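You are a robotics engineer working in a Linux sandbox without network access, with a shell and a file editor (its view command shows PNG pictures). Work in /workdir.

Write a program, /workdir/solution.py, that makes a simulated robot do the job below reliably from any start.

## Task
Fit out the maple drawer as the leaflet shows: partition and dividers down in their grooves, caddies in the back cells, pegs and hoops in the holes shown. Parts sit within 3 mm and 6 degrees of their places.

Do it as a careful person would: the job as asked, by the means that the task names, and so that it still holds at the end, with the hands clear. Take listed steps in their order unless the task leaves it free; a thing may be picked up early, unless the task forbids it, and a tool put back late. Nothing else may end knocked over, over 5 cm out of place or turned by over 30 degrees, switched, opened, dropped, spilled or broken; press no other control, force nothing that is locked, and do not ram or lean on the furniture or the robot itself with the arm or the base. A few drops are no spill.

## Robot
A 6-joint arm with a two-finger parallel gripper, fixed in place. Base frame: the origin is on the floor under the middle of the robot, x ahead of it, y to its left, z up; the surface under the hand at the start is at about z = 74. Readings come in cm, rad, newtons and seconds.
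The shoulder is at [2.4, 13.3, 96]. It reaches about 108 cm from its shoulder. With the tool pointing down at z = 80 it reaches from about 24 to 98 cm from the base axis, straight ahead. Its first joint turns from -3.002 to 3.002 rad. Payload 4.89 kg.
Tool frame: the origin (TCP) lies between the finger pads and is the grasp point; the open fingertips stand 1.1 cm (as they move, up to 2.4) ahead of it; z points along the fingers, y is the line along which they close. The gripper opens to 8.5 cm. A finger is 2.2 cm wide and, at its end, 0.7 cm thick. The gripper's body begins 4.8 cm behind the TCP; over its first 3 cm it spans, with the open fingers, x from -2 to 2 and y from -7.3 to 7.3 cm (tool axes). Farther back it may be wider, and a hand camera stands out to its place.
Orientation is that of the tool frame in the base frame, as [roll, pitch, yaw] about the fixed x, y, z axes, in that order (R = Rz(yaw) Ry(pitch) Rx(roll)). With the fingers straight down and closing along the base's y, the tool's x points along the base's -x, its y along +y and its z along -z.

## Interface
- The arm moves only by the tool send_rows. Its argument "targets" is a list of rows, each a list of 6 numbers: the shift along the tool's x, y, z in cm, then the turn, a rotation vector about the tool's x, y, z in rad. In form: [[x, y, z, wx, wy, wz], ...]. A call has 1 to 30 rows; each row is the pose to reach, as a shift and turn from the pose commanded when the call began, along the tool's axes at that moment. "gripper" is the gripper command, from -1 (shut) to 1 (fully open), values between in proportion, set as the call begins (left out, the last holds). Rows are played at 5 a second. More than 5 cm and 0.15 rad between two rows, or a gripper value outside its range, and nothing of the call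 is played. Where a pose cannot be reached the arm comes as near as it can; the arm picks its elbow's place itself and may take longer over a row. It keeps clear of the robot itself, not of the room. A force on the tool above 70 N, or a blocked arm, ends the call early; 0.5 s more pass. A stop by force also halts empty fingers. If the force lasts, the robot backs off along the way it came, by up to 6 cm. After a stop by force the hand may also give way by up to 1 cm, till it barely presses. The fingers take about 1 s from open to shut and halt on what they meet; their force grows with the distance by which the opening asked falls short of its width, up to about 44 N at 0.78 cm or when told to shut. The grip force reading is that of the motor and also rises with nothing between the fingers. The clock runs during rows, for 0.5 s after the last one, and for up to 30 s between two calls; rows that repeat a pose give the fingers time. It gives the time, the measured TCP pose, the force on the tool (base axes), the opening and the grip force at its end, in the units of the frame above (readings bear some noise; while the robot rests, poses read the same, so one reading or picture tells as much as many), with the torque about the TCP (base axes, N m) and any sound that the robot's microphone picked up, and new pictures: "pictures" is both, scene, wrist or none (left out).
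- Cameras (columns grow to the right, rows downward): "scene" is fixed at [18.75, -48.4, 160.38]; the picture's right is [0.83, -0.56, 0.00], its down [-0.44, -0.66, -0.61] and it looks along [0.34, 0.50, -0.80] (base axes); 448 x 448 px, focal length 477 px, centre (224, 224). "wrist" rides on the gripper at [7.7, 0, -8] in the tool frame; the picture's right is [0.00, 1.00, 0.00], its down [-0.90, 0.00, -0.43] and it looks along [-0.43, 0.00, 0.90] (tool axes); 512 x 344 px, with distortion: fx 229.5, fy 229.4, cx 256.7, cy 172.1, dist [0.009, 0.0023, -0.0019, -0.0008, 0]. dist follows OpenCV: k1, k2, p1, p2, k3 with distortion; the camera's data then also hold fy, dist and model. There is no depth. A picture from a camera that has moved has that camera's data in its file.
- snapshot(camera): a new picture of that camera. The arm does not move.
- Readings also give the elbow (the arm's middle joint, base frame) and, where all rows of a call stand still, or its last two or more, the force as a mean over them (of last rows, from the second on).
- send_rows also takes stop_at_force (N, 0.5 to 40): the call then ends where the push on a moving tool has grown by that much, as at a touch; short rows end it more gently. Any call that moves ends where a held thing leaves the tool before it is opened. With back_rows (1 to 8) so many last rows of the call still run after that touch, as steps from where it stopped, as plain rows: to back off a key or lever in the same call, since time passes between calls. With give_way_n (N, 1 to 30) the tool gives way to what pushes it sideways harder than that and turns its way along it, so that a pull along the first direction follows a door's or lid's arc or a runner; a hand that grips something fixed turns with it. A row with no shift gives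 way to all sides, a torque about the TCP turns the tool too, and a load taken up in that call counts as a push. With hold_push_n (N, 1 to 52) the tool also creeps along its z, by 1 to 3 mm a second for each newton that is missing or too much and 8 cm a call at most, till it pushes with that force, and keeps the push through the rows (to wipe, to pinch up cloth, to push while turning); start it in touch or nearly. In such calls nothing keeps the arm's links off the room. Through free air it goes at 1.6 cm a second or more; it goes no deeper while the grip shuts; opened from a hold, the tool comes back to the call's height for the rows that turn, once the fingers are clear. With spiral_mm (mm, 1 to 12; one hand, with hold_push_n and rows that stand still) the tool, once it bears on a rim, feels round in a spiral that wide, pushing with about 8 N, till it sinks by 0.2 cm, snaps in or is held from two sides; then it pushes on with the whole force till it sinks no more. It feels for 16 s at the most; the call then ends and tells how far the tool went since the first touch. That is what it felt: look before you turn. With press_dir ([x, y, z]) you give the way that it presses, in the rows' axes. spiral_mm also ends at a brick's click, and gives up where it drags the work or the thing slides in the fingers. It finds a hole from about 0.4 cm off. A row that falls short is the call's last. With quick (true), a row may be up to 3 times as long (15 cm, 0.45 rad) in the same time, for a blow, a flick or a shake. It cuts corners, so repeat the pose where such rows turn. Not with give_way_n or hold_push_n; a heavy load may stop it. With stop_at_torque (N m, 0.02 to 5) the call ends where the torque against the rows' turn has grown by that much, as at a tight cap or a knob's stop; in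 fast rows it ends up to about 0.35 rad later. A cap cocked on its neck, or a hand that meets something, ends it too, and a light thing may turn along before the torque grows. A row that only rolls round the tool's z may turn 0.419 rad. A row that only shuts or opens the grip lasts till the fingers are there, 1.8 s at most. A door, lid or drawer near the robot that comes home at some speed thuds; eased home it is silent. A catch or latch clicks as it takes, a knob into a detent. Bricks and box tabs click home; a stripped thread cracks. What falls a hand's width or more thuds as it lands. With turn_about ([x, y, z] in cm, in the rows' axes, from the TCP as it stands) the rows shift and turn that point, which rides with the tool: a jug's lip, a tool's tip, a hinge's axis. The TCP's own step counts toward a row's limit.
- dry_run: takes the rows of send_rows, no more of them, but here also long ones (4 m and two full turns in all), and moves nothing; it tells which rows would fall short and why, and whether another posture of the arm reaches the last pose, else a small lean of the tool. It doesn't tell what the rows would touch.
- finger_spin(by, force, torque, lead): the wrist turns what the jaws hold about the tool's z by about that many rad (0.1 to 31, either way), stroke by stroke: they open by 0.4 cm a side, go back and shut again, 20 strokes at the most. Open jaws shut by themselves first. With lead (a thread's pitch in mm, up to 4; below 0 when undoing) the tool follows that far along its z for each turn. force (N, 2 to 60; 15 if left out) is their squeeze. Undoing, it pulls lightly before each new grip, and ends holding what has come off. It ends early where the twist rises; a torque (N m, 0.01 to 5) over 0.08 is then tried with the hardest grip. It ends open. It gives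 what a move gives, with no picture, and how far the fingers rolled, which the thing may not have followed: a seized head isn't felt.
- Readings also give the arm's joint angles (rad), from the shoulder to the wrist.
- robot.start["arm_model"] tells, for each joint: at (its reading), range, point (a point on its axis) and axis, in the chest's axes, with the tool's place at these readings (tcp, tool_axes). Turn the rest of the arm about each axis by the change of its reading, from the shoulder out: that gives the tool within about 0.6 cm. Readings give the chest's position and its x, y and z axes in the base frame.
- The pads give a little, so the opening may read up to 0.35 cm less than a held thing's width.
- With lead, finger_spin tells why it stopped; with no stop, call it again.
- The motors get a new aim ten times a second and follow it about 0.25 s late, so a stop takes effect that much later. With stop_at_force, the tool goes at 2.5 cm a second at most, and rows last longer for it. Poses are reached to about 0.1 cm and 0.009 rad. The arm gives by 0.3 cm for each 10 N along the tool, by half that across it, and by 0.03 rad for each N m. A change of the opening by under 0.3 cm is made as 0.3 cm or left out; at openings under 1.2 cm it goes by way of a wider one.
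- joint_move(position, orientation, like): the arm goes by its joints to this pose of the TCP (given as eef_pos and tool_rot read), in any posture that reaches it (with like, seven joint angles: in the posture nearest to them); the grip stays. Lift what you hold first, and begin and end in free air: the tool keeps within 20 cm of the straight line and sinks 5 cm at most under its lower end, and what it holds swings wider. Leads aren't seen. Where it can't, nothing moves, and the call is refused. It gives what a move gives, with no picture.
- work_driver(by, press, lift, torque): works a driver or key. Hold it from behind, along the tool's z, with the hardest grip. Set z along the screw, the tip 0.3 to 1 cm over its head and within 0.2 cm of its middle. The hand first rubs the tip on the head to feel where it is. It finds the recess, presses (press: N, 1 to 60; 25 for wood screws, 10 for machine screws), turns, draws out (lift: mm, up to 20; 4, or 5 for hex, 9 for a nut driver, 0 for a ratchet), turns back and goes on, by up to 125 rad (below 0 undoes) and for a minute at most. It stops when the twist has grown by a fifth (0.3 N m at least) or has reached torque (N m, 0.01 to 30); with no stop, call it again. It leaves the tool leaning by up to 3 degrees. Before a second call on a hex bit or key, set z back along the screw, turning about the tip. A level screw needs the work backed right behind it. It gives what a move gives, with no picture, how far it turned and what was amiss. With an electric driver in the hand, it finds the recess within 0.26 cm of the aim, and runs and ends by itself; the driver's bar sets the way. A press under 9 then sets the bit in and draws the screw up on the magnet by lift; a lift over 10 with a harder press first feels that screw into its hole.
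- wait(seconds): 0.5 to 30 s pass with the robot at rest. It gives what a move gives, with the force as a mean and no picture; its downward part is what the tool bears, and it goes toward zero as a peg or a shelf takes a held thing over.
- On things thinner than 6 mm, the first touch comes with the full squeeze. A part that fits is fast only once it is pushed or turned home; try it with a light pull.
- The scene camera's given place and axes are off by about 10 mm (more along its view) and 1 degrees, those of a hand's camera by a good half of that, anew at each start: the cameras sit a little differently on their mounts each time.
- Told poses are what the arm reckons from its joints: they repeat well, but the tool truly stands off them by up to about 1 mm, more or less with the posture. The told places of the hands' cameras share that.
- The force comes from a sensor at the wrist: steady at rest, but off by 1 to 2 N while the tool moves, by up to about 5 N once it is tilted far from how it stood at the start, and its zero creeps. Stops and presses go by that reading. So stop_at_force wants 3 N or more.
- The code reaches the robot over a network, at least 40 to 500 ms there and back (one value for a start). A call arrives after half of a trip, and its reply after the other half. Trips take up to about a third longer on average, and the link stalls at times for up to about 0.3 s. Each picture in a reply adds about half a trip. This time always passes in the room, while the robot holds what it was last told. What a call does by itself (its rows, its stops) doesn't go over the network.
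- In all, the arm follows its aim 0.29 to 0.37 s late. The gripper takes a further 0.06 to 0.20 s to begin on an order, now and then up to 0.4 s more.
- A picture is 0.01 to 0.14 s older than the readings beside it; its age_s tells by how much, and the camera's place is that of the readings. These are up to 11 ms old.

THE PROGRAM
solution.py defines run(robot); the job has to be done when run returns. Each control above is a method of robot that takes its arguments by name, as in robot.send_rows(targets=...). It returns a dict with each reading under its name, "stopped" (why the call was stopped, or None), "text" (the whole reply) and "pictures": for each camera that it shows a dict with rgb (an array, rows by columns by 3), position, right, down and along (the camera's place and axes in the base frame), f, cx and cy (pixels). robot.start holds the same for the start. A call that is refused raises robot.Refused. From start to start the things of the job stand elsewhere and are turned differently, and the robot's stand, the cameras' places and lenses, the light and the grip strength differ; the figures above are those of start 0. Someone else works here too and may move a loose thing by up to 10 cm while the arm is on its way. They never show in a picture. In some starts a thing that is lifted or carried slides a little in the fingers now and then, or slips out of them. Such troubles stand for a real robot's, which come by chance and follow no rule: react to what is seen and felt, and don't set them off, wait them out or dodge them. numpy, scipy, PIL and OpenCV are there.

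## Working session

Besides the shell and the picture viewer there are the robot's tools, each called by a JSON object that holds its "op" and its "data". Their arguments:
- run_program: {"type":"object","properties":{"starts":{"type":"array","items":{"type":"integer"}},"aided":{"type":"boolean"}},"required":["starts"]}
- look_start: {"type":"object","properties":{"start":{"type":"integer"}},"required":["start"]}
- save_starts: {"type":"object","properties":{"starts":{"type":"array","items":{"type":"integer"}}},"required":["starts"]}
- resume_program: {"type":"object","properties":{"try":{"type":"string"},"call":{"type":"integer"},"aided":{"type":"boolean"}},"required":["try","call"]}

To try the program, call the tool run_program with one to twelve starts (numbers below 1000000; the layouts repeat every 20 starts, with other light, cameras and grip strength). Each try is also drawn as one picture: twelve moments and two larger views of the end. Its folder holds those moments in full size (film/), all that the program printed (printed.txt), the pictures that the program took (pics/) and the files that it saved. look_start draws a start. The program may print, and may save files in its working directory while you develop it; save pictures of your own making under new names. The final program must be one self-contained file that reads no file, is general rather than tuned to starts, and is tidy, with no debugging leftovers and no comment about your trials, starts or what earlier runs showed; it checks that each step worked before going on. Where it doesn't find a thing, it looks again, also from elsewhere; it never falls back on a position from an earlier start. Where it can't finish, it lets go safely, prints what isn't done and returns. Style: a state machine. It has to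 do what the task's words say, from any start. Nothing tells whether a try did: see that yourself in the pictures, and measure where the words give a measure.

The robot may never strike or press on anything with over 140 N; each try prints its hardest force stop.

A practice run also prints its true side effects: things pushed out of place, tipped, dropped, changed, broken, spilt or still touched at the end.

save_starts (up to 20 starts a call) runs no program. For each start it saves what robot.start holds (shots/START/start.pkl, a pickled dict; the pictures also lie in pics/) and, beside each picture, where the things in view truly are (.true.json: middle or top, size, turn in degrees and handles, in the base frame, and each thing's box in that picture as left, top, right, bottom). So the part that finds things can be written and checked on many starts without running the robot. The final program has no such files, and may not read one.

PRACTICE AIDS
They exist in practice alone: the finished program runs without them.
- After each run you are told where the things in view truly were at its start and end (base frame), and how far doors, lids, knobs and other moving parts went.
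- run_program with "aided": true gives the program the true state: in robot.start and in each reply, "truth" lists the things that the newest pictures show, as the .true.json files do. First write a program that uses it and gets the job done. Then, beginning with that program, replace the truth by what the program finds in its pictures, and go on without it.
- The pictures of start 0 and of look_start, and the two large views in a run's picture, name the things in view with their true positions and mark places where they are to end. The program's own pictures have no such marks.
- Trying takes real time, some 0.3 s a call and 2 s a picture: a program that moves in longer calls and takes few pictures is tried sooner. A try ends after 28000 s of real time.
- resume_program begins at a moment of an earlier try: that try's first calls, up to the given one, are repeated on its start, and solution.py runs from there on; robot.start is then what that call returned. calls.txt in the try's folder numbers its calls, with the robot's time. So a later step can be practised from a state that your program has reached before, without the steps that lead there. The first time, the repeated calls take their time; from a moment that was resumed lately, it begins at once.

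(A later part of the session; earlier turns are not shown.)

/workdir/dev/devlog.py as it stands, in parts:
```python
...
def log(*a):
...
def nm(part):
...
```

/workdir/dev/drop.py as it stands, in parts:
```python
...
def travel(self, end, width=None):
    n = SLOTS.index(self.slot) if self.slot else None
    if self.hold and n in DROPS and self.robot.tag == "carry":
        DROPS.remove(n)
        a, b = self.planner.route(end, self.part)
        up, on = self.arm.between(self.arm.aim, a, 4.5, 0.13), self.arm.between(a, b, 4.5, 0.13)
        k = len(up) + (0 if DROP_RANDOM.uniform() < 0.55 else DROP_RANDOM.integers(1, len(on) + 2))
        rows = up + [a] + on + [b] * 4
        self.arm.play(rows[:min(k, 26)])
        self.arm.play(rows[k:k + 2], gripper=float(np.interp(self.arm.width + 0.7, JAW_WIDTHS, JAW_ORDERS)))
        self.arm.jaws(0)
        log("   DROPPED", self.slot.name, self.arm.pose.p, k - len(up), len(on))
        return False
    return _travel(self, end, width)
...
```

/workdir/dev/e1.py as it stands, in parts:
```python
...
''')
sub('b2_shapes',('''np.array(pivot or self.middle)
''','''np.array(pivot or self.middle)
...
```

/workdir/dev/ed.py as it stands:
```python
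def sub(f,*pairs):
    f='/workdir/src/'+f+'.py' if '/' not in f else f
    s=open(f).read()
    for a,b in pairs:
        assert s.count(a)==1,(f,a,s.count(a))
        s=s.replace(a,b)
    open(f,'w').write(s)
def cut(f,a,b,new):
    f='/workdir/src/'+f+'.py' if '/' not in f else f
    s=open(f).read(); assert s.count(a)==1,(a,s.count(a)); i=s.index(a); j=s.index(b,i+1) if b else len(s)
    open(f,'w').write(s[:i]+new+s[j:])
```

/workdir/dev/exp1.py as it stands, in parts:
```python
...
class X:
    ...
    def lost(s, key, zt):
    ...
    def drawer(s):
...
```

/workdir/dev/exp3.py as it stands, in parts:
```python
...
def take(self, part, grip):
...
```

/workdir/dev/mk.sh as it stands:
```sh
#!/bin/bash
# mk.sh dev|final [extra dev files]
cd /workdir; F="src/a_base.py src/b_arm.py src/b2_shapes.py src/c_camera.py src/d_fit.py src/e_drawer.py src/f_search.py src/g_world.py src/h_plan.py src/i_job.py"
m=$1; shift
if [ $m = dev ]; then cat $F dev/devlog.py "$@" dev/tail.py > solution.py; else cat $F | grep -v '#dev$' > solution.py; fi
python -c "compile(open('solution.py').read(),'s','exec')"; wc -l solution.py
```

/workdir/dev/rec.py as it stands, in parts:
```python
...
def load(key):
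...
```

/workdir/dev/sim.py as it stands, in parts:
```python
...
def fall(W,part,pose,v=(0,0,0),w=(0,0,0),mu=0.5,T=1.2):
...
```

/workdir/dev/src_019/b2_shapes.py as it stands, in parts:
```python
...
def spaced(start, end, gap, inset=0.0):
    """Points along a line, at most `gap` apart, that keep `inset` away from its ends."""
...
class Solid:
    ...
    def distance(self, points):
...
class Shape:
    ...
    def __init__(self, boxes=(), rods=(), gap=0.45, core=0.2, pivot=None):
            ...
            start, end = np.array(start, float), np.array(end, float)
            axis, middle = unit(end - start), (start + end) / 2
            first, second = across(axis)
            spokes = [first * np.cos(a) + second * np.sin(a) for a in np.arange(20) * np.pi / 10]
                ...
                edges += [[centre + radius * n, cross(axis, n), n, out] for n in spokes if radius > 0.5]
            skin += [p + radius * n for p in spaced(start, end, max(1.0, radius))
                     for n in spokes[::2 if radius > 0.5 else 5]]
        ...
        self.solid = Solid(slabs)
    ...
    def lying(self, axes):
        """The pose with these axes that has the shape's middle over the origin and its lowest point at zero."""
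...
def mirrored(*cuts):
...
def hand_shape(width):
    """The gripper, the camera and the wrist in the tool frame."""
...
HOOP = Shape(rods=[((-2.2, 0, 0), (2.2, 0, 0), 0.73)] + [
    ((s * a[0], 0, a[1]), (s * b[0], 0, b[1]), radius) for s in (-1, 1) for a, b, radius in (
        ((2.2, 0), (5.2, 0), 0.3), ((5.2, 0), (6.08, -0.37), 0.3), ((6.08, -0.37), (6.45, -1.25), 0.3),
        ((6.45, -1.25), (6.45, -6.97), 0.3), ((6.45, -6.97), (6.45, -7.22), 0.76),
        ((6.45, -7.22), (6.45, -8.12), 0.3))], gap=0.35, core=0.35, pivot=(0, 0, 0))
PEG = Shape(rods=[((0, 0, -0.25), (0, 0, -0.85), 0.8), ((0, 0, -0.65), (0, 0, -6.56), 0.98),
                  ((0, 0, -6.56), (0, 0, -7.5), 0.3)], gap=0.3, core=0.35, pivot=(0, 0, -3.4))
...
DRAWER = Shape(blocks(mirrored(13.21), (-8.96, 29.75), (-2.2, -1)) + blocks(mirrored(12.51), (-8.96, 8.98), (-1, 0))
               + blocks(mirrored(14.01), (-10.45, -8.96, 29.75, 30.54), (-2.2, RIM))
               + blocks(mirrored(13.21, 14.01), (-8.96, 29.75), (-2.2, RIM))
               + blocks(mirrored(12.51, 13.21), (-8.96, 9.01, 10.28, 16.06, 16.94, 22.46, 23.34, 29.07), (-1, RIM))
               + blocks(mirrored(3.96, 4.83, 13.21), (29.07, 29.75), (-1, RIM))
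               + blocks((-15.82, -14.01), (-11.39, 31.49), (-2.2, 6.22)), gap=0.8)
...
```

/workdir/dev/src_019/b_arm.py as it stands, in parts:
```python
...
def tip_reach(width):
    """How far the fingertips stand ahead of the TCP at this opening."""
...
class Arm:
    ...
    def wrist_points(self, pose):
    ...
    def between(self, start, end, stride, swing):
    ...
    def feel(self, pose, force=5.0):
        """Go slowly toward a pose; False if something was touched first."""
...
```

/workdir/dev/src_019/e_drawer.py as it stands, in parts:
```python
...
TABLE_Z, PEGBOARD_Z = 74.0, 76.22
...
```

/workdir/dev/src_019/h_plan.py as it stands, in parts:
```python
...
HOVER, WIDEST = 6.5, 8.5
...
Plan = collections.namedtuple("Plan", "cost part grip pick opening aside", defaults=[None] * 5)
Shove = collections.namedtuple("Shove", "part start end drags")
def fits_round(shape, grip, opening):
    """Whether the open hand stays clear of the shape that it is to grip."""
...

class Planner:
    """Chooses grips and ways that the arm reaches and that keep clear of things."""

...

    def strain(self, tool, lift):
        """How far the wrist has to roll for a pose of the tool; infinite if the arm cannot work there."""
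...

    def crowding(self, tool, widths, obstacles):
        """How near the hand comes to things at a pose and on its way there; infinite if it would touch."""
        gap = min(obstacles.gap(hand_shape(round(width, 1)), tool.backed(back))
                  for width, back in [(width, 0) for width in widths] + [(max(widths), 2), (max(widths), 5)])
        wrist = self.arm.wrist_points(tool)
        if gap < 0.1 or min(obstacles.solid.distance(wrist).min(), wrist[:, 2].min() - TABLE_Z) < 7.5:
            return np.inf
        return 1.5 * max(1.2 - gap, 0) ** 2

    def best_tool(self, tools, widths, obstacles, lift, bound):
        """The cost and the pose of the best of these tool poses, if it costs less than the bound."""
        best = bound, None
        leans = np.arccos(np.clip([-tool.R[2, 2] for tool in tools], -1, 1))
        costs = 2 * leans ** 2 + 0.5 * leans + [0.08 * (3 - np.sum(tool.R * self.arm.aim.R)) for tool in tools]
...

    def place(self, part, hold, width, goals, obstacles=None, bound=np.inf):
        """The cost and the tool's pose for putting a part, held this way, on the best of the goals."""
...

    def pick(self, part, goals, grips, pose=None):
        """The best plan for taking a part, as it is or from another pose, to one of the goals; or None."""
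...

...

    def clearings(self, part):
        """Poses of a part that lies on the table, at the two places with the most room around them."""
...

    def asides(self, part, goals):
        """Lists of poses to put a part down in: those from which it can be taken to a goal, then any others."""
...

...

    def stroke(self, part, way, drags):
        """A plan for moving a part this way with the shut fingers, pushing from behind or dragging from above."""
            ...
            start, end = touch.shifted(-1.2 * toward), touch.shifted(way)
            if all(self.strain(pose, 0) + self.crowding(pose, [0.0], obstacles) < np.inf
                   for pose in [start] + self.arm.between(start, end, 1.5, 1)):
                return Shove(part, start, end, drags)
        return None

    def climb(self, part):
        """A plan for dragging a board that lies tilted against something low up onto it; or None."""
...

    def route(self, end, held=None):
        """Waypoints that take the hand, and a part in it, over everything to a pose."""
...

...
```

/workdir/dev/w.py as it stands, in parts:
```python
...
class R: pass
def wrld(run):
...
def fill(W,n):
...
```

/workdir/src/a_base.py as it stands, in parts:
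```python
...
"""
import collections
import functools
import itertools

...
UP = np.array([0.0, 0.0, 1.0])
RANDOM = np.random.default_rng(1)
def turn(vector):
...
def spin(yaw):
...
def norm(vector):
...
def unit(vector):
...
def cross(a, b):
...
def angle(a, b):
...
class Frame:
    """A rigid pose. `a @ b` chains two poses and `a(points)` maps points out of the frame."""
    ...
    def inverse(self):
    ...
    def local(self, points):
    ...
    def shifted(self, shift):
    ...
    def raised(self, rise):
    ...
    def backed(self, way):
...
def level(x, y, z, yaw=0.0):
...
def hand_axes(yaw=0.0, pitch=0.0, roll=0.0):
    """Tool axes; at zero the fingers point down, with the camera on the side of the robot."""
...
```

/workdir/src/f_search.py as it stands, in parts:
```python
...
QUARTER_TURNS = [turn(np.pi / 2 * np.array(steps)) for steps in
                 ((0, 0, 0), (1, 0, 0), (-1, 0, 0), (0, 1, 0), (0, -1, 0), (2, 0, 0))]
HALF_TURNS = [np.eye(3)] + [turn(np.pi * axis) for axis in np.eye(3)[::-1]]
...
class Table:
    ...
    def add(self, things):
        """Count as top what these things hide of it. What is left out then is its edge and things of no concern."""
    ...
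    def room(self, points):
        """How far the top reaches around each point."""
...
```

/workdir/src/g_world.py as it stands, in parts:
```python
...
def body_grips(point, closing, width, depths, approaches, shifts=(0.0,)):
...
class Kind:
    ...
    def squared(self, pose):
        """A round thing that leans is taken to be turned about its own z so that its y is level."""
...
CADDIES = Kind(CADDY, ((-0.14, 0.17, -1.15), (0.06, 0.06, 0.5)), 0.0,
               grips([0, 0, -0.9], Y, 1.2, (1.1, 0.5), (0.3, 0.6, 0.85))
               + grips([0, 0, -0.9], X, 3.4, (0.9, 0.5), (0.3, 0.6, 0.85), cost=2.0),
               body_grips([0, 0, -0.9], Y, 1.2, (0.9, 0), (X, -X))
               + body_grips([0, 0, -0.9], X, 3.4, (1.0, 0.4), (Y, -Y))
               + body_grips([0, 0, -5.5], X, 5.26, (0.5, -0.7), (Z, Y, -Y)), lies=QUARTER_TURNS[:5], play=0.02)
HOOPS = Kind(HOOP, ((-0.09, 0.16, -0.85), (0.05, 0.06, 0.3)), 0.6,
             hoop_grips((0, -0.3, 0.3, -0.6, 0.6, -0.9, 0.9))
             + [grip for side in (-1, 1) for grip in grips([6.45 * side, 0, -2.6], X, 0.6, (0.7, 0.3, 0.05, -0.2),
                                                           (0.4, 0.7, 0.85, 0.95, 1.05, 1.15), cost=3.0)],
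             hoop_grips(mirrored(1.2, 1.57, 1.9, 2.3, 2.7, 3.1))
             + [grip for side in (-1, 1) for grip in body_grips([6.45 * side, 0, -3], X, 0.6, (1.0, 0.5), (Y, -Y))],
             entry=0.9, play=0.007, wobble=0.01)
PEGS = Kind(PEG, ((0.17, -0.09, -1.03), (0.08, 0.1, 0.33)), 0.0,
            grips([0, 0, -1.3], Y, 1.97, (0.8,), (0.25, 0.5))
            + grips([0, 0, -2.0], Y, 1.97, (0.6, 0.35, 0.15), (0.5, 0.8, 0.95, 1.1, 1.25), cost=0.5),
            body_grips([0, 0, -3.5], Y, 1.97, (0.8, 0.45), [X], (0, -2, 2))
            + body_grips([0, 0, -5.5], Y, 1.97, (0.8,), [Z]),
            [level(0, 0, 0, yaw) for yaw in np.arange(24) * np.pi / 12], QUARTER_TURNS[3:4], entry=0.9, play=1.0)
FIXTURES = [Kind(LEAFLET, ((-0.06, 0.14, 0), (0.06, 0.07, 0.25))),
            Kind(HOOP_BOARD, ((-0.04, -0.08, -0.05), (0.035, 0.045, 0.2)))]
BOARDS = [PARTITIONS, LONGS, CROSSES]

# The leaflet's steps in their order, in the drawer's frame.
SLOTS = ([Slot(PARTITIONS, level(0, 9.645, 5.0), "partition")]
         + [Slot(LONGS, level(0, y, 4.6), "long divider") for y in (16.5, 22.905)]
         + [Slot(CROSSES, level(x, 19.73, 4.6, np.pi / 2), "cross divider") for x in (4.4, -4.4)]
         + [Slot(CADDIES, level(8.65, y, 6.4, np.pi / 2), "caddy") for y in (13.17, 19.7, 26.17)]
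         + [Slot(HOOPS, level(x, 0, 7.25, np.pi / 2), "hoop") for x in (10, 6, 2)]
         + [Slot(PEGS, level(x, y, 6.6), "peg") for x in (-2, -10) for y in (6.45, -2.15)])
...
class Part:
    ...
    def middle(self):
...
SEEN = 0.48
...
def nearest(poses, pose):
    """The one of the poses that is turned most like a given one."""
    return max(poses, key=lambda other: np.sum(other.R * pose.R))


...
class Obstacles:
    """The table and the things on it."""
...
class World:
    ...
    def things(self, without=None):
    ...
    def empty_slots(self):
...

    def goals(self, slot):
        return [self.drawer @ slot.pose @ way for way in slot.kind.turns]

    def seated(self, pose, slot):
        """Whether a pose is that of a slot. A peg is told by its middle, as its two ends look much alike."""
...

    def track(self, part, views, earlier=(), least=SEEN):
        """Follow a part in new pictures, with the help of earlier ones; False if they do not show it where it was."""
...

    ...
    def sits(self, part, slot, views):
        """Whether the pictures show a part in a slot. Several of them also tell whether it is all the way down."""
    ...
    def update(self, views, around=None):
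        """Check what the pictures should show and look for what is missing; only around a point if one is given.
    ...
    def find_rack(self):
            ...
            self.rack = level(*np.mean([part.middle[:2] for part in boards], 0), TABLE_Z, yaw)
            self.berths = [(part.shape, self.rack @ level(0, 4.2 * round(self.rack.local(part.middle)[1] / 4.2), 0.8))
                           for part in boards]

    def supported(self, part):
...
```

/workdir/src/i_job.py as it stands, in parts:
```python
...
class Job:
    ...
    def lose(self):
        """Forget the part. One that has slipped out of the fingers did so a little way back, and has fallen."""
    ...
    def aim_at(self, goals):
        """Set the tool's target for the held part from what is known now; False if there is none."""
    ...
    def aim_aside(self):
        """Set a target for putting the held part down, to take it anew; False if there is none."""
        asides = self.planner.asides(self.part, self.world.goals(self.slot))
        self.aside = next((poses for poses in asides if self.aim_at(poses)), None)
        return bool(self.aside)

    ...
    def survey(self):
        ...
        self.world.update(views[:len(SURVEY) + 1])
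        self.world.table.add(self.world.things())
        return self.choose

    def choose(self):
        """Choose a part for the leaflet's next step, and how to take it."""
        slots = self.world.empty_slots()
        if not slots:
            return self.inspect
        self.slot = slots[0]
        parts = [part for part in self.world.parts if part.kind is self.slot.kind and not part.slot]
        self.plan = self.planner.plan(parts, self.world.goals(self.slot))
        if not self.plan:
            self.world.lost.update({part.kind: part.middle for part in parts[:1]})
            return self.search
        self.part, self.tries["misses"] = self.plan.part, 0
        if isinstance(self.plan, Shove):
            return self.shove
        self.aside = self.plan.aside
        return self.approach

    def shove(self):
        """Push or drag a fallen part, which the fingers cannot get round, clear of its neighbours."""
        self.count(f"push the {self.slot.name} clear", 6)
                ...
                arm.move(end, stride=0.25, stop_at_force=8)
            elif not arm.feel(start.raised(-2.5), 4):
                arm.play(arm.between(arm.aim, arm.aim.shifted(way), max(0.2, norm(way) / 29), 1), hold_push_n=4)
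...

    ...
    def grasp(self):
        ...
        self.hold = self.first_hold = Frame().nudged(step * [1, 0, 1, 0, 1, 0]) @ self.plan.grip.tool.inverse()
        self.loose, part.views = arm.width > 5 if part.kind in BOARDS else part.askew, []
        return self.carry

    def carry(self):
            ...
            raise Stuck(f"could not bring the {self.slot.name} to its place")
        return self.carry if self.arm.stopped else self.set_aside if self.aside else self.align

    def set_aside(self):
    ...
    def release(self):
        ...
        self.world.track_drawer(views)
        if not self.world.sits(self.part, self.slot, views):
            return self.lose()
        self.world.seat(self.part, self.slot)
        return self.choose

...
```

```bash
cd /workdir/dev; cat > e2.py <<'EOF'
from ed import *
sub('a_base',("import collections\n","import collections\nimport copy\n"))
sub('b2_shapes',
("""        ((2.2, 0), (5.2, 0), 0.3), ((5.2, 0), (6.08, -0.37), 0.3), ((6.08, -0.37), (6.45, -1.25), 0.3),
        ((6.45, -1.25), (6.45, -6.97), 0.3), ((6.45, -6.97), (6.45, -7.22), 0.76),
        ((6.45, -7.22), (6.45, -8.12), 0.3))]""","""        ((2.2, 0), (5.2, 0), 0.23), ((5.2, 0), (6.08, -0.37), 0.23), ((6.08, -0.37), (6.45, -1.25), 0.23),
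        ((6.45, -1.25), (6.45, -6.97), 0.23), ((6.45, -6.97), (6.45, -7.22), 0.76),
        ((6.45, -7.22), (6.45, -8.12), 0.25))]"""),
("spaced(start, end, max(1.0, radius))","spaced(start, end, max(0.6, radius))"))
sub('g_world',
("""               + body_grips([0, 0, -5.5], X, 5.26, (0.5, -0.7), (Z, Y, -Y)), lies""",
"""               + body_grips([0, 0, -5.5], X, 5.26, (0.5, -0.7), (Z, Y, -Y))
               + body_grips([0, 0, -5.5], Y, 7.26, (0.3, -0.6), (Z, X, -X))
               + [grip for side in (-1, 1) for grip in body_grips([0, 3.5 * side, -5.5], Z, 3.8, (1.5,), [-side * Y])
                  + body_grips([2.5 * side, 0, -5.5], Z, 3.8, (1.5,), [-side * X], mirrored(1.9))], lies"""),
("""             + [grip for side in (-1, 1) for grip in body_grips([6.45 * side, 0, -3], X, 0.6, (1.0, 0.5), (Y, -Y))],
""","""             + [grip for side, z in itertools.product((-6.45, 6.45), (-3, -5.4))
                for grip in body_grips([side, 0, z], X, 0.6, (1.0, 0.5, 0.25), (Y, -Y))]
             + [grip for x in (-4.2, 4.2) for grip in body_grips([x, 0, 0], Z, 0.6, (1.0, 0.5), (Y, -Y))],
"""),
("""            + body_grips([0, 0, -5.5], Y, 1.97, (0.8,), [Z]),
""","""            + body_grips([0, 0, -5.5], Y, 1.97, (0.8,), [Z]) + body_grips([0, 0, -1.0], Y, 1.97, (0.5, 0.2), [-Z])
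            + grips(PEG.middle, Z, 7.25, (0.75, 0.5), (), (0, -0.4, 0.4), X, 3.0),
"""),
("""    \"\"\"The one of the poses that is turned most like a given one.\"\"\"
    return max(poses, key=lambda other: np.sum(other.R * pose.R))""",
"""    \"\"\"The one of the poses that is most like a given one.\"\"\"
    return max(poses, key=lambda other: np.sum(other.R * pose.R) - 0.1 * norm(other.p - pose.p))"""),
("""berths: the slot in the rack of each board.\"\"\"""","""berths: where boards and hoops stood at first.\"\"\""""),
("""    def goals(self, slot):
""","""    def next_slot(self, part):
        return part.slot or next(slot for slot in self.empty_slots() if slot.kind is part.kind)

    def in_drawer(self, part):
        return (np.abs(self.drawer.local(part.middle) - DRAWER.middle) < DRAWER.size / 2)[:2].all()

    def without(self, parts):
        other = copy.copy(self)
        other.parts = [part for part in self.parts if part not in parts]
        return other

    def goals(self, slot):
"""),
("def track(self, part, views, earlier=(), least=SEEN):","def track(self, part, views, earlier=(), least=0.42):"),
("""            self.berths = [(part.shape""","""            self.berths += [(part.shape"""),
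("""round(self.rack.local(part.middle)[1] / 4.2), 0.8))
                           for part in boards]
""","""round(self.rack.local(part.middle)[1] / 4.2), 0.8))
                            for part in boards]
"""))
cut('h_plan',"    def crowding(","    def best_tool(",'''    def crowding(self, tool, widths, obstacles):
        """How near the hand comes to things at a pose and on its way there; infinite if it would touch."""
        gap = np.inf
        for width, back in [(width, 0) for width in widths] + [(max(widths), 2), (max(widths), 5)]:
            gap = min(gap, obstacles.gap(hand_shape(round(width, 1)), tool.backed(back)))
            if gap < 0.1:
                return np.inf
        wrist = self.arm.wrist_points(tool)
        if min(obstacles.solid.distance(wrist).min(), wrist[:, 2].min() - TABLE_Z) < 7.5:
            return np.inf
        return 1.5 * max(1.2 - gap, 0) ** 2

''')
cut('h_plan',"    def pick(","    def clearings(",'''    def take(self, part, pose, grip, obstacles, bound=np.inf):
        """The best plan for closing the fingers on a part in a pose with a given grip; or None."""
        best, tools = Plan(bound), [pose @ way @ grip.tool for way in part.kind.sames]
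        for spare, extra in ((2.0, 0.0), (1.1, 0.8)):
            opening, least = min(grip.width + spare, WIDEST), grip.cost + extra
            if least < best.cost:
                cost, tool = self.best_tool(tools, [opening, grip.width], obstacles, 3, best.cost - least)
                if tool and fits_round(part.shape, grip, opening):
                    best = Plan(least + cost, part, grip, tool, opening)
        return best if best.part else None

    def pick(self, part, goals, grips, pose=None):
        """The best plan for taking a part, as it is or from another pose, to one of the goals; or None."""
        best, obstacles = Plan(np.inf), Obstacles(self.world.things(part))
        for grip in grips:
            plan = grip.cost < best.cost and self.take(part, pose or part.pose, grip, obstacles, best.cost)
            if plan:
                cost, end = self.place(part, grip.tool.inverse(), grip.width, goals, obstacles, best.cost - plan.cost)
                best = plan._replace(cost=plan.cost + cost) if end else best
        return best if best.part else None

    def berths(self, part):
        """Poses in the places that parts came from: as supplied, and for a board in the rack also on its end."""
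        shape, others = part.shape, Obstacles(self.world.things(part)[2:])
        slots = [slot for owner, slot in self.world.berths if abs(owner.size[1] - shape.size[1]) < 0.1]
        upright = [shape.lying(axes) for axes in HALF_TURNS[:2]]
        if part.kind not in BOARDS:
            return [slot @ pose for slot in slots for pose in upright if others.gap(shape, slot.raised(1.8) @ pose) > 0.7], []
        slots = sorted(slots, key=lambda slot: -others.gap(shape, slot.raised(1) @ upright[0]))[:1]
        on_end = [shape.lying(QUARTER_TURNS[3] @ axes).shifted(end * X) for axes in HALF_TURNS for end in (-6.4, 6.4)]
        return [[slot @ pose for slot in slots for pose in poses if others.gap(shape, slot @ pose) > 0.7]
                for poses in (upright, on_end)]

''')
cut('h_plan',"    def asides(","    def stroke(",'''    def asides(self, part):
        """Yields lists of poses to put a part down in: those one move from its slot, two moves, then any others."""
        kind, (upright, on_end), clearings = part.kind, self.berths(part), self.clearings(part)

        def leading_to(ends, grips, poses):
            return [pose @ way for pose in poses if ends and self.pick(part, ends, grips, pose) for way in kind.sames]

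        goals, ready = self.world.goals(self.world.next_slot(part)), []
        for poses in (upright, on_end if kind in BOARDS else clearings):
            poses = leading_to(goals, kind.grips, poses)
            ready += poses
            yield poses
        yield on_end if kind in BOARDS else leading_to(ready, kind.all_grips, clearings * (kind is not PEGS))
        yield [pose @ way for pose in clearings for way in kind.sames]

    def detour(self, part, asides, pose=None):
        """A plan for putting a part aside, as it is or from another pose; or None."""
        obstacles = Obstacles(self.world.things(part))
        grips = [grip for grip in part.kind.all_grips if self.take(part, pose or part.pose, grip, obstacles)]
        for poses in copy.copy(asides) if grips else []:
            plan = poses and self.pick(part, poses, grips, pose)
            if plan:
                return plan._replace(aside=poses)
        return None

    def slides(self, part, way, things=None):
        """Whether a part can go this way without pressing into what it touches or meeting anything else."""
        for thing in self.world.things(part) if things is None else things:
            obstacle = Obstacles([thing], -np.inf)
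            gaps = [obstacle.gap(part.shape, part.pose.shifted(shift)) for shift in spaced(0 * way, way, 0.6)]
            if min(gaps) < (0.4 if gaps[0] > 0.7 else min(gaps[0], 0) - 0.25):
                return False
        return True

    def make_room(self, part, asides):
        """A plan for putting aside a caddy, hoop or peg that lies over a part or keeps the hand from it; or None."""
        gaps = {other: other.shape.solid.distance(other.pose.local(part.pose(part.shape.skin))).min()
                for other in self.world.parts if other.kind in (CADDIES, HOOPS, PEGS) and other is not part
                and (self.world.in_drawer(part) or not other.slot)}
        near = [other for other in sorted(gaps, key=gaps.get) if gaps[other] < 9]
        needed = [other for other in near if not self.slides(part, 8 * UP, [(other.shape, other.pose)])]
        for count in range(0 if needed else len(near)):
            if not needed and Planner(self.arm, self.world.without(near[:count + 1])).detour(part, asides):
                needed = near[count::-1]
        return next(filter(None, (self.detour(other, remembered(self.asides(other))) for other in needed)), None)

''')
cut('h_plan',"    def shove(","    def route(",'''    def shoves(self, part):
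        """Yields plans for moving a part along the ground, each with the pose that it leads to."""
        longest = part.pose.R[:, part.shape.size.argmax()]
        flat = part.kind in BOARDS and abs(part.pose.R[2, 1]) > 0.55
        for eighths, length in itertools.product(((0, 4), (2, 6, 1, 3, 5, 7)), (6.0, 9.5, 13.0)):
            for eighth in eighths:
                way = length * spin(np.arctan2(longest[1], longest[0]) + eighth * np.pi / 4) @ X
                if self.world.table.room(part.middle[None] + way)[0] > 7 and self.slides(part, way):
                    shove = self.stroke(part, way, False) or flat and self.stroke(part, way, True)
                    if shove:
                        yield shove, part.pose.shifted(way)

    def options(self, part):
        """Yields a plan for a part, or None, for each way of getting at it, from the simplest on."""
        slot, asides, shoves = self.world.next_slot(part), remembered(self.asides(part)), remembered(self.shoves(part))
        loose = [(other.shape, other.pose) for other in self.world.parts
                 if other.kind in (HOOPS, PEGS) and other is not part]
        yield part.askew and not self.slides(part, 8 * UP, loose) and self.make_room(part, asides)
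        yield slot is self.world.empty_slots()[0] and self.pick(part, self.world.goals(slot), part.kind.grips)
        yield self.detour(part, asides)
        yield next((shove for shove, pose in copy.copy(shoves) if self.detour(part, asides, pose)), None)
        yield self.make_room(part, asides)
        others = [shove for shove, _ in shoves]
        yield self.climb(part) or others and others[RANDOM.integers(len(others))]

    def plan(self, parts):
        """The simplest plan for one of these parts. Those in the drawer come first, those under others last."""
        def urgency(part):
            return not self.world.in_drawer(part), not self.slides(part, 6 * UP)

        parts = sorted(parts, key=lambda part: (urgency(part), not part.askew, norm(part.middle - self.world.drawer.p)))
        for _, group in itertools.groupby(parts, urgency):
            group = list(group)  #dev
            for rank, plans in enumerate(itertools.zip_longest(*map(self.options, group))):
                log("   chose", rank, *["%s %s %s" % (p.middle, p.pose.R[2], bool(q)) for p, q in zip(group, plans) if q or rank and p.askew])  #dev
                if any(plans):
                    return next(filter(None, plans))
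        return None

''')
sub('h_plan',("class Planner:",'''def remembered(items):
    """An iterator whose copies share what has been worked out once."""
    return itertools.tee(items, 1)[0]


class Planner:'''))
sub('i_job',
("""        asides = self.planner.asides(self.part, self.world.goals(self.slot))
        self.aside = next((poses for poses in asides if self.aim_at(poses)), None)
""","""        self.aside = next((poses for poses in self.planner.asides(self.part) if poses and self.aim_at(poses)), None)
"""),
("""        self.world.table.add(self.world.things())
""","""        self.world.table.add(self.world.things())
        self.world.berths += [(HOOP, part.pose @ Frame(HOOP.foot)) for part in self.world.parts
                              if part.kind is HOOPS and not part.askew]
"""),
("""        self.loose, part.views = arm.width > 5 if part.kind in BOARDS else part.askew, []
""","""        self.loose, part.views, part.slot = arm.width > 5 if part.kind in BOARDS else part.askew, [], None
"""),
("""        return self.carry if self.arm.stopped else self.set_aside if self.aside else self.align
""","""        pinned = self.part.kind is HOOPS and (self.target @ self.hold).R[2, 2] > 0.9
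        return self.carry if self.arm.stopped else self.set_aside if self.aside and not pinned else self.align
"""),
("""        if not self.world.sits(self.part, self.slot, views):
            return self.lose()
""","""        if self.aside:
            self.part.pose = nearest(self.aside, self.part.pose)
            return self.choose if self.world.track(self.part, views) else self.lose()
        if not self.world.sits(self.part, self.slot, views):
            return self.lose()
"""))
cut('i_job',"    def choose(","    def shove(",'''    def choose(self):
        """Choose a part, and how to take it: one that has fallen into the drawer, or one for the leaflet's next step."""
        world = self.world
        if not world.empty_slots():
            return self.inspect
        loose = [part for part in world.parts if not part.slot and part.kind not in FIXTURES]
        self.slot = ([world.next_slot(part) for part in loose if world.in_drawer(part)] + world.empty_slots())[0]
        parts = [part for part in loose if part.kind is self.slot.kind]
        self.plan = self.planner.plan(parts)
        if not self.plan:
            world.lost.update({part.kind: part.middle for part in parts[:1]})
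            return self.search
        self.part, self.slot, self.tries["misses"] = self.plan.part, world.next_slot(self.plan.part), 0
        if isinstance(self.plan, Shove):
            return self.shove
        self.aside = self.plan.aside
        return self.approach

''')
EOF
python e2.py; cat > rp.py <<'EOF'
from sim import *
lib.LOG=open('/dev/null','w')
def state(run,n,p,R_):
    W,P=wrld(run); W.berths+=[(HOOP,q.pose@Frame(HOOP.foot)) for q in W.parts if q.kind is HOOPS]; fill(W,n); slot=SLOTS[n]
    part=min([q for q in W.parts if q.kind is slot.kind and not q.slot],key=lambda q:norm(q.middle-W.drawer.p))
    part.pose=part.kind.squared(Frame(p,R_)); part.views=[1]; P.arm.aim=Frame(part.middle+22*UP,hand_axes(0.5))
    return W,P,part,slot
def lean(t): return '%.2f'%angle(t.R[:,2],-UP)
def where(W,part): return '%s %s'%(W.drawer.local(part.middle).round(1),part.pose.R[2].round(1))
def recover(W,P,main,slot,steps=14):
    out=[]; seen=0
    for step in range(steps):
        if W.seated(main.pose,slot): return True,out+['seated']
        first=W.empty_slots()[0]
        parts=[main] if W.in_drawer(main) or first.kind is main.kind else [q for q in W.parts if q.kind is first.kind and not q.slot]
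        pl=P.plan(parts)
        if not pl: return False,out+['NONE']
        part=pl.part; tag='' if part is main else '<%s>'%nm(part); sl=W.next_slot(part); seen+=part is main
        if isinstance(pl,Shove):
            w=(pl.end.p-pl.start.p)*[1,1,0]; w=w-1.2*unit(w)*(not pl.drags)
            for k in range(6): part.pose=fall(W,part,part.pose.shifted(w/6+0.05*UP),T=0.3)
            part.pose=part.kind.squared(part.pose); out.append('shove%s %s'%(w[:2].round(),where(W,part)))
        else:
            aside=pl.aside; hold=pl.grip.tool.inverse()
            c_,e=P.place(part,hold,pl.grip.width,aside or W.goals(sl)); part.pose=e@hold; P.arm.aim=e; part.slot=None if aside else sl; part.views=[]
            out.append(tag+'%s w%.1f c%.1f %s>%s'%('aside' if aside else 'direct',pl.grip.width,pl.cost,lean(pl.pick),lean(e))+(' '+where(W,part) if aside else ''))
            if not aside and part is main: return True,out
            part.pose=part.kind.squared(part.pose)
        if seen>5: break
    return False,out+['LOOP']
if __name__=='__main__':
    S=pickle.load(open('cache/drops%s.pkl'%sys.argv[1],'rb')); sel=sys.argv[2]
    idx=eval(sel,dict(S=S,range=range,len=len))
    for i in idx:
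        W,P,part,slot=state(*S[i]); t=time.time(); w0=where(W,part); ok,out=recover(W,P,part,slot)
        print('ok ' if ok else 'BAD',i,S[i][0][-3:],S[i][1],nm(part),w0,'|',' | '.join(out),'t%.0f'%(time.time()-t),flush=True)
EOF
export OMP_NUM_THREADS=1 OPENBLAS_NUM_THREADS=1
(timeout 570 python rp.py 1 "[12,16,32,56,72,108,112,154]" > o1.txt 2>&1 & timeout 570 python rp.py 1 "[10,14,30,34,38,42,126,130]" > o2.txt 2>&1; wait); cat o1.txt o2.txt | sed 's/  */ /g' | cut -c1-600
```

```text
BAD 12 t40 11 peg [-6.2 7.1 1. ] [-1. 0. -0.] | NONE t8
BAD 16 t40 13 peg [ 8.3 -12.3 -1.2] [-1. -0. -0.] | NONE t2
BAD 32 t41 11 peg [24. -6.6 -1.2] [-1. -0. -0.] | NONE t8
BAD 56 t42 13 peg [-11.2 7.3 3.4] [-0.5 -0. 0.9] | NONE t20
BAD 72 t43 11 peg [1.1 8.1 1. ] [-1. 0. -0.] | NONE t13
ok 108 124 9 hoop [ 6. -1.3 0.7] [-0. -1. -0.] | <hoop>aside w1.4 c0.6 0.00>0.00 [ 7.5 -23.9 2.8] [-0. -0. 1.] | aside w0.6 c5.1 0.00>0.00 [-13.5 -49. -1.5] [ 0. -1. 0.] | direct w0.6 c11.2 0.72>0.85 t2
BAD 112 124 11 peg [ -6. -16. -1.2] [-1. -0. -0.] | NONE t3
ok 154 126 12 peg [ 7.5 -2.3 1. ] [-1. 0. -0.] | <hoop>aside w1.4 c0.7 0.00>0.00 [ 10. -23.3 2.8] [0. 0. 1.] | <hoop>aside w1.4 c0.4 0.00>0.00 [ 5. -23.3 2.8] [0. 0. 1.] | aside w7.2 c5.4 0.00>0.00 [11.5 37.7 -1.3] [-1. 0. 0.] | <hoop>direct w1.4 c0.6 0.00>0.00 | <hoop>direct w1.4 c0.3 0.00>0.00 | direct w2.0 c8.2 0.62>0.95 t15
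ok 10 t40 10 hoop [ 1.8 -5.3 3.2] [ 0.2 -0.9 0.4] | <hoop>aside w1.4 c0.7 0.00>0.00 [ 7.5 -24. 2.8] [0. 0. 1.] | direct w1.4 c6.5 0.27>0.93 t1
BAD 14 t40 12 peg [ 2.2 -7.8 1. ] [-1. -0. -0.] | NONE t7
ok 30 t41 10 hoop [ 13.6 -17.9 -1. ] [ 0.1 -1. -0.1] | aside w0.6 c4.7 0.14>0.00 [ 13.4 -44.9 -1.5] [ 0. -1. 0.] | aside w0.6 c10.6 0.62>0.95 [ 2.5 -24. 2.8] [ 0. -0. 1.] | direct w1.4 c0.5 0.00>0.00 t27
ok 34 t41 12 peg [ 21.5 -14.4 -1.2] [-1. -0. -0.] | <peg>aside w2.0 c7.3 1.10>0.47 [ 13.4 -44.9 -1.3] [1. 0. 0.] | aside w2.0 c3.5 0.00>0.00 [ -6.6 -44.9 -1.3] [-1. 0. 0.] | direct w2.0 c8.3 0.62>0.95 t45
BAD 38 t41 14 peg [ 4. -12. -1.2] [-1. 0. 0.] | NONE t3
ok 42 t42 6 caddy [-10.1 -14.2 0.4] [ 1. 0. -0.] | aside w3.8 c1.4 0.00>0.00 [ -8.5 -47.5 0.4] [1. 0. 0.] | direct w1.2 c4.9 0.72>0.85 t2
ok 126 125 8 hoop [ 4.8 -19.7 -0.2] [ 0.1 -1. 0.1] | aside w0.6 c3.3 0.18>0.00 [ -9.4 -23.6 -1.5] [ 0. -1. 0.] | aside w0.6 c11.2 0.52>1.05 [ 4.7 -24.1 2.8] [ 0. -0. 1.] | direct w1.4 c0.7 0.00>0.00 t20
ok 130 125 10 hoop [ 14.3 -22.7 -0.2] [ 0. 1. -0.1] | aside w0.6 c3.9 0.10>0.00 [ -9.4 -23.6 -1.5] [0. 1. 0.] | aside w0.6 c11.2 0.52>1.05 [ 4.7 -24.1 2.8] [-0. 0. 1.] | direct w1.4 c0.5 0.00>0.00 t20
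```

```bash
cd /workdir/dev; export OMP_NUM_THREADS=1 OPENBLAS_NUM_THREADS=1; cat > d5.py <<'EOF'
from rp import *
S=pickle.load(open('cache/drops%s.pkl'%sys.argv[1],'rb'))
for i in map(int,sys.argv[2:]):
    W,P,part,slot=state(*S[i]); O=Obstacles(W.things(part)); res=[]
    for g in part.kind.all_grips:
        for way in part.kind.sames:
            tool=part.pose@way@g.tool; ln=angle(tool.R[:,2],-UP)
            if ln>1.0 or P.strain(tool,3)==np.inf: continue
            op=min(g.width+1.1,8.5); res.append((min(O.gap(hand_shape(round(w,1)),tool) for w in (op,g.width)),g.width,ln,tool,op))
    print(i,where(W,part),'axis',(W.drawer.R.T@part.pose.R[:,2]).round(1))
    for wd in sorted({r[1] for r in res}):
        gap,_,ln,tool,op=max([r for r in res if r[1]==wd],key=lambda r:r[0]); H=hand_shape(round(op,1)); pts=tool(H.skin); d=O.solid.distance(pts)
        print('   w',wd,'gap %.2f lean %.2f'%(gap,ln),'hand pt',H.skin[d.argmin()].round(1),'%.2f'%d.min(),'at',W.drawer.local(pts[d.argmin()]).round(1),'floor %.2f'%(pts[:,2].min()-74))
EOF
python d5.py 1 12 16 32 56 72 112 14 38
```

```text
12 [-6.2  7.1  1. ] [-1.  0. -0.] axis [-0.9 -0.4 -0. ]
   w 1.97 gap 0.03 lean 0.26 hand pt [-1.1  2.3  2.3] 0.03 at [-8.7  3.9  0. ] floor 2.25
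   w 7.25 gap -0.31 lean 0.52 hand pt [-1.1 -4.9 -0.1] -0.31 at [-1.8  9.4  2.2] floor 2.26
16 [  8.3 -12.3  -1.2] [-1. -0. -0.] axis [ 1.  -0.2 -0. ]
   w 1.97 gap -0.62 lean 0.81 hand pt [ 1.4  4.5 -2.3] -0.61 at [12.9 -9.8  4. ] floor -0.39
   w 7.25 gap -0.21 lean 0.26 hand pt [ 1.1 -4.9  1.2] -0.17 at [  3.7 -10.3  -1.1] floor 0.52
32 [24.  -6.6 -1.2] [-1. -0. -0.] axis [ 0. -1. -0.]
   w 1.97 gap -0.32 lean 0.36 hand pt [ 1.1 -1.6  2.3] -0.07 at [25.5 -6.1 -0.9] floor -0.21
   w 7.25 gap -0.01 lean 0.00 hand pt [ 2.  -3.7 -4.8] -0.01 at [ 21.6 -10.3   4.5] floor 0.80
56 [-11.2   7.3   3.4] [-0.5 -0.   0.9] axis [-0.2  0.4  0.9]
   w 1.97 gap 0.20 lean 0.24 hand pt [-1.1  2.3  2.3] 0.20 at [-13.9   7.4   6.4] floor 7.43
72 [1.1 8.1 1. ] [-1.  0. -0.] axis [ 1.  0. -0.]
   w 1.97 gap -0.38 lean 0.36 hand pt [0.  1.6 2.3] -0.38 at [-0.4  9.5  0.2] floor 2.01
   w 7.25 gap -0.53 lean 0.00 hand pt [ 2.  -4.6 -2.6] -0.19 at [-3.5 10.1  4.5] floor 3.01
112 [ -6.  -16.   -1.2] [-1. -0. -0.] axis [-0. -1. -0.]
   w 1.97 gap -0.27 lean 0.26 hand pt [ 1.1 -1.6  2.3] -0.24 at [ -4.6 -15.5  -2. ] floor 0.04
   w 7.25 gap -0.63 lean 0.52 hand pt [ 1.1 -6.4 -4.5] -0.63 at [-8.1 -9.6  3.9] floor 0.07
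14 [ 2.2 -7.8  1. ] [-1. -0. -0.] axis [-1.  0. -0.]
   w 1.97 gap -0.54 lean 0.52 hand pt [-2.4  3.2 -7.3] -0.54 at [ 2.2 -0.4  7.3] floor 1.75
   w 7.25 gap -0.59 lean 0.00 hand pt [-1.1  5.8 -1.9] -0.34 at [ 8.  -9.3  3.9] floor 3.01
38 [  4.  -12.   -1.2] [-1.  0.  0.] axis [-1.   0.2  0. ]
   w 1.97 gap -0.66 lean 0.52 hand pt [-1.1 -2.3  1. ] -0.66 at [  6.3 -14.8  -1.6] floor -0.47
   w 7.25 gap -0.20 lean 0.26 hand pt [ 1.1 -4.9  1.2] -0.10 at [ -0.6 -10.4  -1.5] floor 0.17
```

```bash
cd /workdir/dev; cat > e2.py <<'EOF'
from ed import *
sub('g_world',
("""            + grips([0, 0, -2.0], Y, 1.97, (0.6, 0.35, 0.15), (0.5, 0.8, 0.95, 1.1, 1.25), cost=0.5),
            body_grips([0, 0, -3.5], Y, 1.97, (0.8, 0.45), [X], (0, -2, 2))
            + body_grips([0, 0, -5.5], Y, 1.97, (0.8,), [Z]) + body_grips([0, 0, -1.0], Y, 1.97, (0.5, 0.2), [-Z])
            + grips(PEG.middle, Z, 7.25, (0.75, 0.5), (), (0, -0.4, 0.4), X, 3.0),
            [level(0, 0, 0, yaw) for yaw in np.arange(24) * np.pi / 12], QUARTER_TURNS[3:4], entry=0.9, play=1.0)
""","""            + grips([0, 0, -2.0], Y, 1.97, (0.6, 0.35, 0.15), (0.5, 0.8, 0.95, 1.1, 1.25), cost=0.5)
            + grips([0, 0, -1.0], Y, 1.97, (0.5, 0.2), (0.25, 0.5), cost=2.5),
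            body_grips([0, 0, -3.5], Y, 1.97, (0.8, 0.45), [X], (0, *mirrored(1.5, 2.7)))
            + body_grips([0, 0, -5.5], Y, 1.97, (0.8,), [Z])
            + [grip for skew, roll in itertools.product((0, *mirrored(0.11, 0.22)), (0, 0.13))
               for grip in grips(PEG.middle, turn(roll * Z) @ turn(skew * X) @ Z, 7.25, (0.7, 0.45), (),
                                 (0, *mirrored(0.3, 0.6)), turn(roll * Z) @ X, 3.0 + 5 * abs(skew))],
            [level(0, 0, 0, yaw) for yaw in np.arange(24) * np.pi / 12], QUARTER_TURNS[::3], entry=0.9, play=1.0)
"""))
cut('h_plan',"    def make_room(","    def stroke(",'''    def neighbours(self, part):
        """The caddies, hoops and pegs near a part that may be moved for its sake, the nearest first."""
        gaps = {other: other.shape.solid.distance(other.pose.local(part.pose(part.shape.skin))).min()
                for other in self.world.parts if other.kind in (CADDIES, HOOPS, PEGS) and other is not part
                and (self.world.in_drawer(part) or not other.slot)}
        return [other for other in sorted(gaps, key=gaps.get) if gaps[other] < 9]

    def put_away(self, parts):
        """A plan for putting one of these parts aside, the first that can be; or None."""
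        return next(filter(None, (self.detour(part, remembered(self.asides(part))) for part in parts)), None)

    def make_room(self, part, method):
        """A plan for putting aside a neighbour, so that a method of the planner will work for the part; or None."""
        near = self.neighbours(part)
        for count in range(len(near)):
            if method(Planner(self.arm, self.world.without(near[:count + 1]))):
                return self.put_away(near[count::-1])
        return None

    def passes(self, start, end, obstacles):
        """Whether the shut hand can go straight from one pose to another."""
        return all(self.strain(pose, 0) + self.crowding(pose, [0.0], obstacles) < np.inf
                   for pose in [start] + self.arm.between(start, end, 1.5, 1))

    def roll(self, part):
        """A plan for rolling a flat peg away from what it lies against, as far as the fingertips stay on it; or None."""
        if part.kind is not PEGS or abs(part.pose.R[2, 2]) > 0.15:
            return None
        obstacles, axis = Obstacles(self.world.things(part)), part.pose.R[:, 2]
        ways = [side * unit(cross(axis, UP)) for side in (-1, 1)]
        room = [sum(self.slides(part, length * way) for length in (1.0, 2.5, 5.0)) for way in ways]
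        way = ways[np.argmax(room)]
        for behind, lean, shift, half in itertools.product((1.9, 1.3, 0.8), (0, 0.15, 0.3), (0, -1.5, 1.5), (0, np.pi)):
            tilt = turn(lean * cross(UP, way))
            touch = Frame(part.pose(PEG.pivot) + shift * axis + tilt @ ((1.1 - behind) * way + 0.98 * UP),
                          tilt @ hand_axes(np.arctan2(way[1], way[0]) + half)).backed(tip_reach(0))
            end = touch.shifted(2 * (behind - 0.15) * way)
            if max(room) and self.passes(touch, end, obstacles):
                return Shove(part, touch.backed(1.2), end.backed(1.2), True)
        return None

''')
sub('h_plan',("""            if all(self.strain(pose, 0) + self.crowding(pose, [0.0], obstacles) < np.inf
                   for pose in [start] + self.arm.between(start, end, 1.5, 1)):
""","""            if self.passes(start, end, obstacles):
"""),
("""        loose = [(other.shape, other.pose) for other in self.world.parts
                 if other.kind in (HOOPS, PEGS) and other is not part]
        yield part.askew and not self.slides(part, 8 * UP, loose) and self.make_room(part, asides)
""","""        yield part.askew and self.put_away(other for other in self.neighbours(part)
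                                           if not self.slides(part, 8 * UP, [(other.shape, other.pose)]))
"""),
("""        yield self.make_room(part, asides)
""","""        yield self.make_room(part, lambda planner: planner.detour(part, asides))
        yield self.roll(part) or self.make_room(part, lambda planner: planner.roll(part))
"""))
sub('i_job',("arm.feel(start.raised(-2.5), 4)","arm.feel(start.backed(-2.5), 4)"))
sub('/workdir/dev/rp.py',("w=w-1.2*unit(w)*(not pl.drags)","w=w-1.2*unit(w)*(not pl.drags); w=w/2 if part.kind is PEGS and pl.drags else w"),
("parts=[main] if W.in_drawer(main) or first.kind is main.kind else [q for q in W.parts if q.kind is first.kind and not q.slot]","k=main.kind if W.in_drawer(main) else first.kind; parts=[q for q in W.parts if q.kind is k and not q.slot]"),
("out.append(tag+'%s w","(part is main or aside) and out.append(tag+'%s w"),("if W.seated(main.pose,slot)","if W.seated(main.pose,W.next_slot(main))"))
EOF
python e2.py; export OMP_NUM_THREADS=1 OPENBLAS_NUM_THREADS=1
(timeout 570 python rp.py 1 "[12,16,32,56]" > o1.txt 2>&1 & timeout 570 python rp.py 1 "[72,112,14,38]" > o2.txt 2>&1; wait); cat o1.txt o2.txt | sed 's/  */ /g' | cut -c1-600
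```

```text
ok 12 t40 11 peg [-6.2 7.1 1. ] [-1. 0. -0.] | shove[ 1. -2.] [-5.6 5.6 1. ] [-1. -0. -0.] | aside w2.0 c5.3 0.00>0.00 [ 15.7 -43.9 -1.3] [-1. 0. 0.] | direct w2.0 c8.3 0.62>0.95 t49
ok 16 t40 13 peg [ 8.3 -12.3 -1.2] [-1. -0. -0.] | aside w7.2 c6.4 0.26>0.00 [ -7.3 -43.9 -1.3] [-1. -0. 0.] | direct w2.0 c8.5 0.62>0.95 t19
ok 32 t41 11 peg [24. -6.6 -1.2] [-1. -0. -0.] | aside w7.2 c5.1 0.00>0.00 [ 13.4 -44.9 -1.3] [-1. 0. 0.] | direct w2.0 c8.7 0.62>0.95 t19
ok 56 t42 13 peg [-11.2 7.3 3.4] [-0.5 -0. 0.9] | direct w2.0 c6.1 0.28>0.25 t2
ok 72 t43 11 peg [1.1 8.1 1. ] [-1. 0. -0.] | <hoop>aside w1.4 c0.7 0.00>0.00 [ 14.3 -23.4 2.8] [-0. 0. 1.] | shove[ 0. -1.] [1.1 7.2 1. ] [-1. 0. -0.] | <hoop>aside w1.4 c0.5 0.00>0.00 [ 9.2 -23.4 2.8] [0. 0. 1.] | aside w7.2 c5.0 0.00>0.00 [-6.3 63.8 -1.3] [-1. 0. 0.] | direct w2.0 c9.7 0.47>1.10 t105
ok 112 124 11 peg [ -6. -16. -1.2] [-1. -0. -0.] | shove[-2. 0.] [ -7.9 -16. -1.3] [-1. 0. -0.] | direct w2.0 c8.6 0.62>0.95 t9
ok 14 t40 12 peg [ 2.2 -7.8 1. ] [-1. -0. -0.] | <hoop>aside w1.4 c0.7 0.00>0.00 [ 12.5 -23.9 2.8] [ 0. -0. 1.] | <hoop>aside w1.4 c0.3 0.00>0.00 [ 7.5 -24. 2.8] [0. 0. 1.] | aside w7.2 c5.9 0.26>0.00 [ -7.3 -43.9 -1.3] [-1. 0. 0.] | direct w2.0 c8.2 0.62>0.95 t75
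ok 38 t41 14 peg [ 4. -12. -1.2] [-1. 0. 0.] | aside w7.2 c6.8 0.13>0.13 [ 13.4 -44.9 -1.3] [-1. 0. 0.] | direct w2.0 c8.5 0.62>0.95 t18
```

```bash
cd /workdir; cat > dev/set_s.py <<'EOF'
DROP_SETS = [[5, 6, 7], [8, 9], [10], [11, 12], [13, 14]]
EOF
sed -i 's/DROP_RANDOM.uniform() < 0.55/DROP_RANDOM.uniform() < 0.25/' dev/drop.py; dev/mk.sh dev dev/set_s.py dev/drop.py; rm -rf dev/src_020; cp -r src dev/src_020
cd dev; export OMP_NUM_THREADS=1 OPENBLAS_NUM_THREADS=1; nohup python rp.py 1 "range(1,340,2)" > o3.txt 2>&1 &
```

```text
2085 solution.py
```

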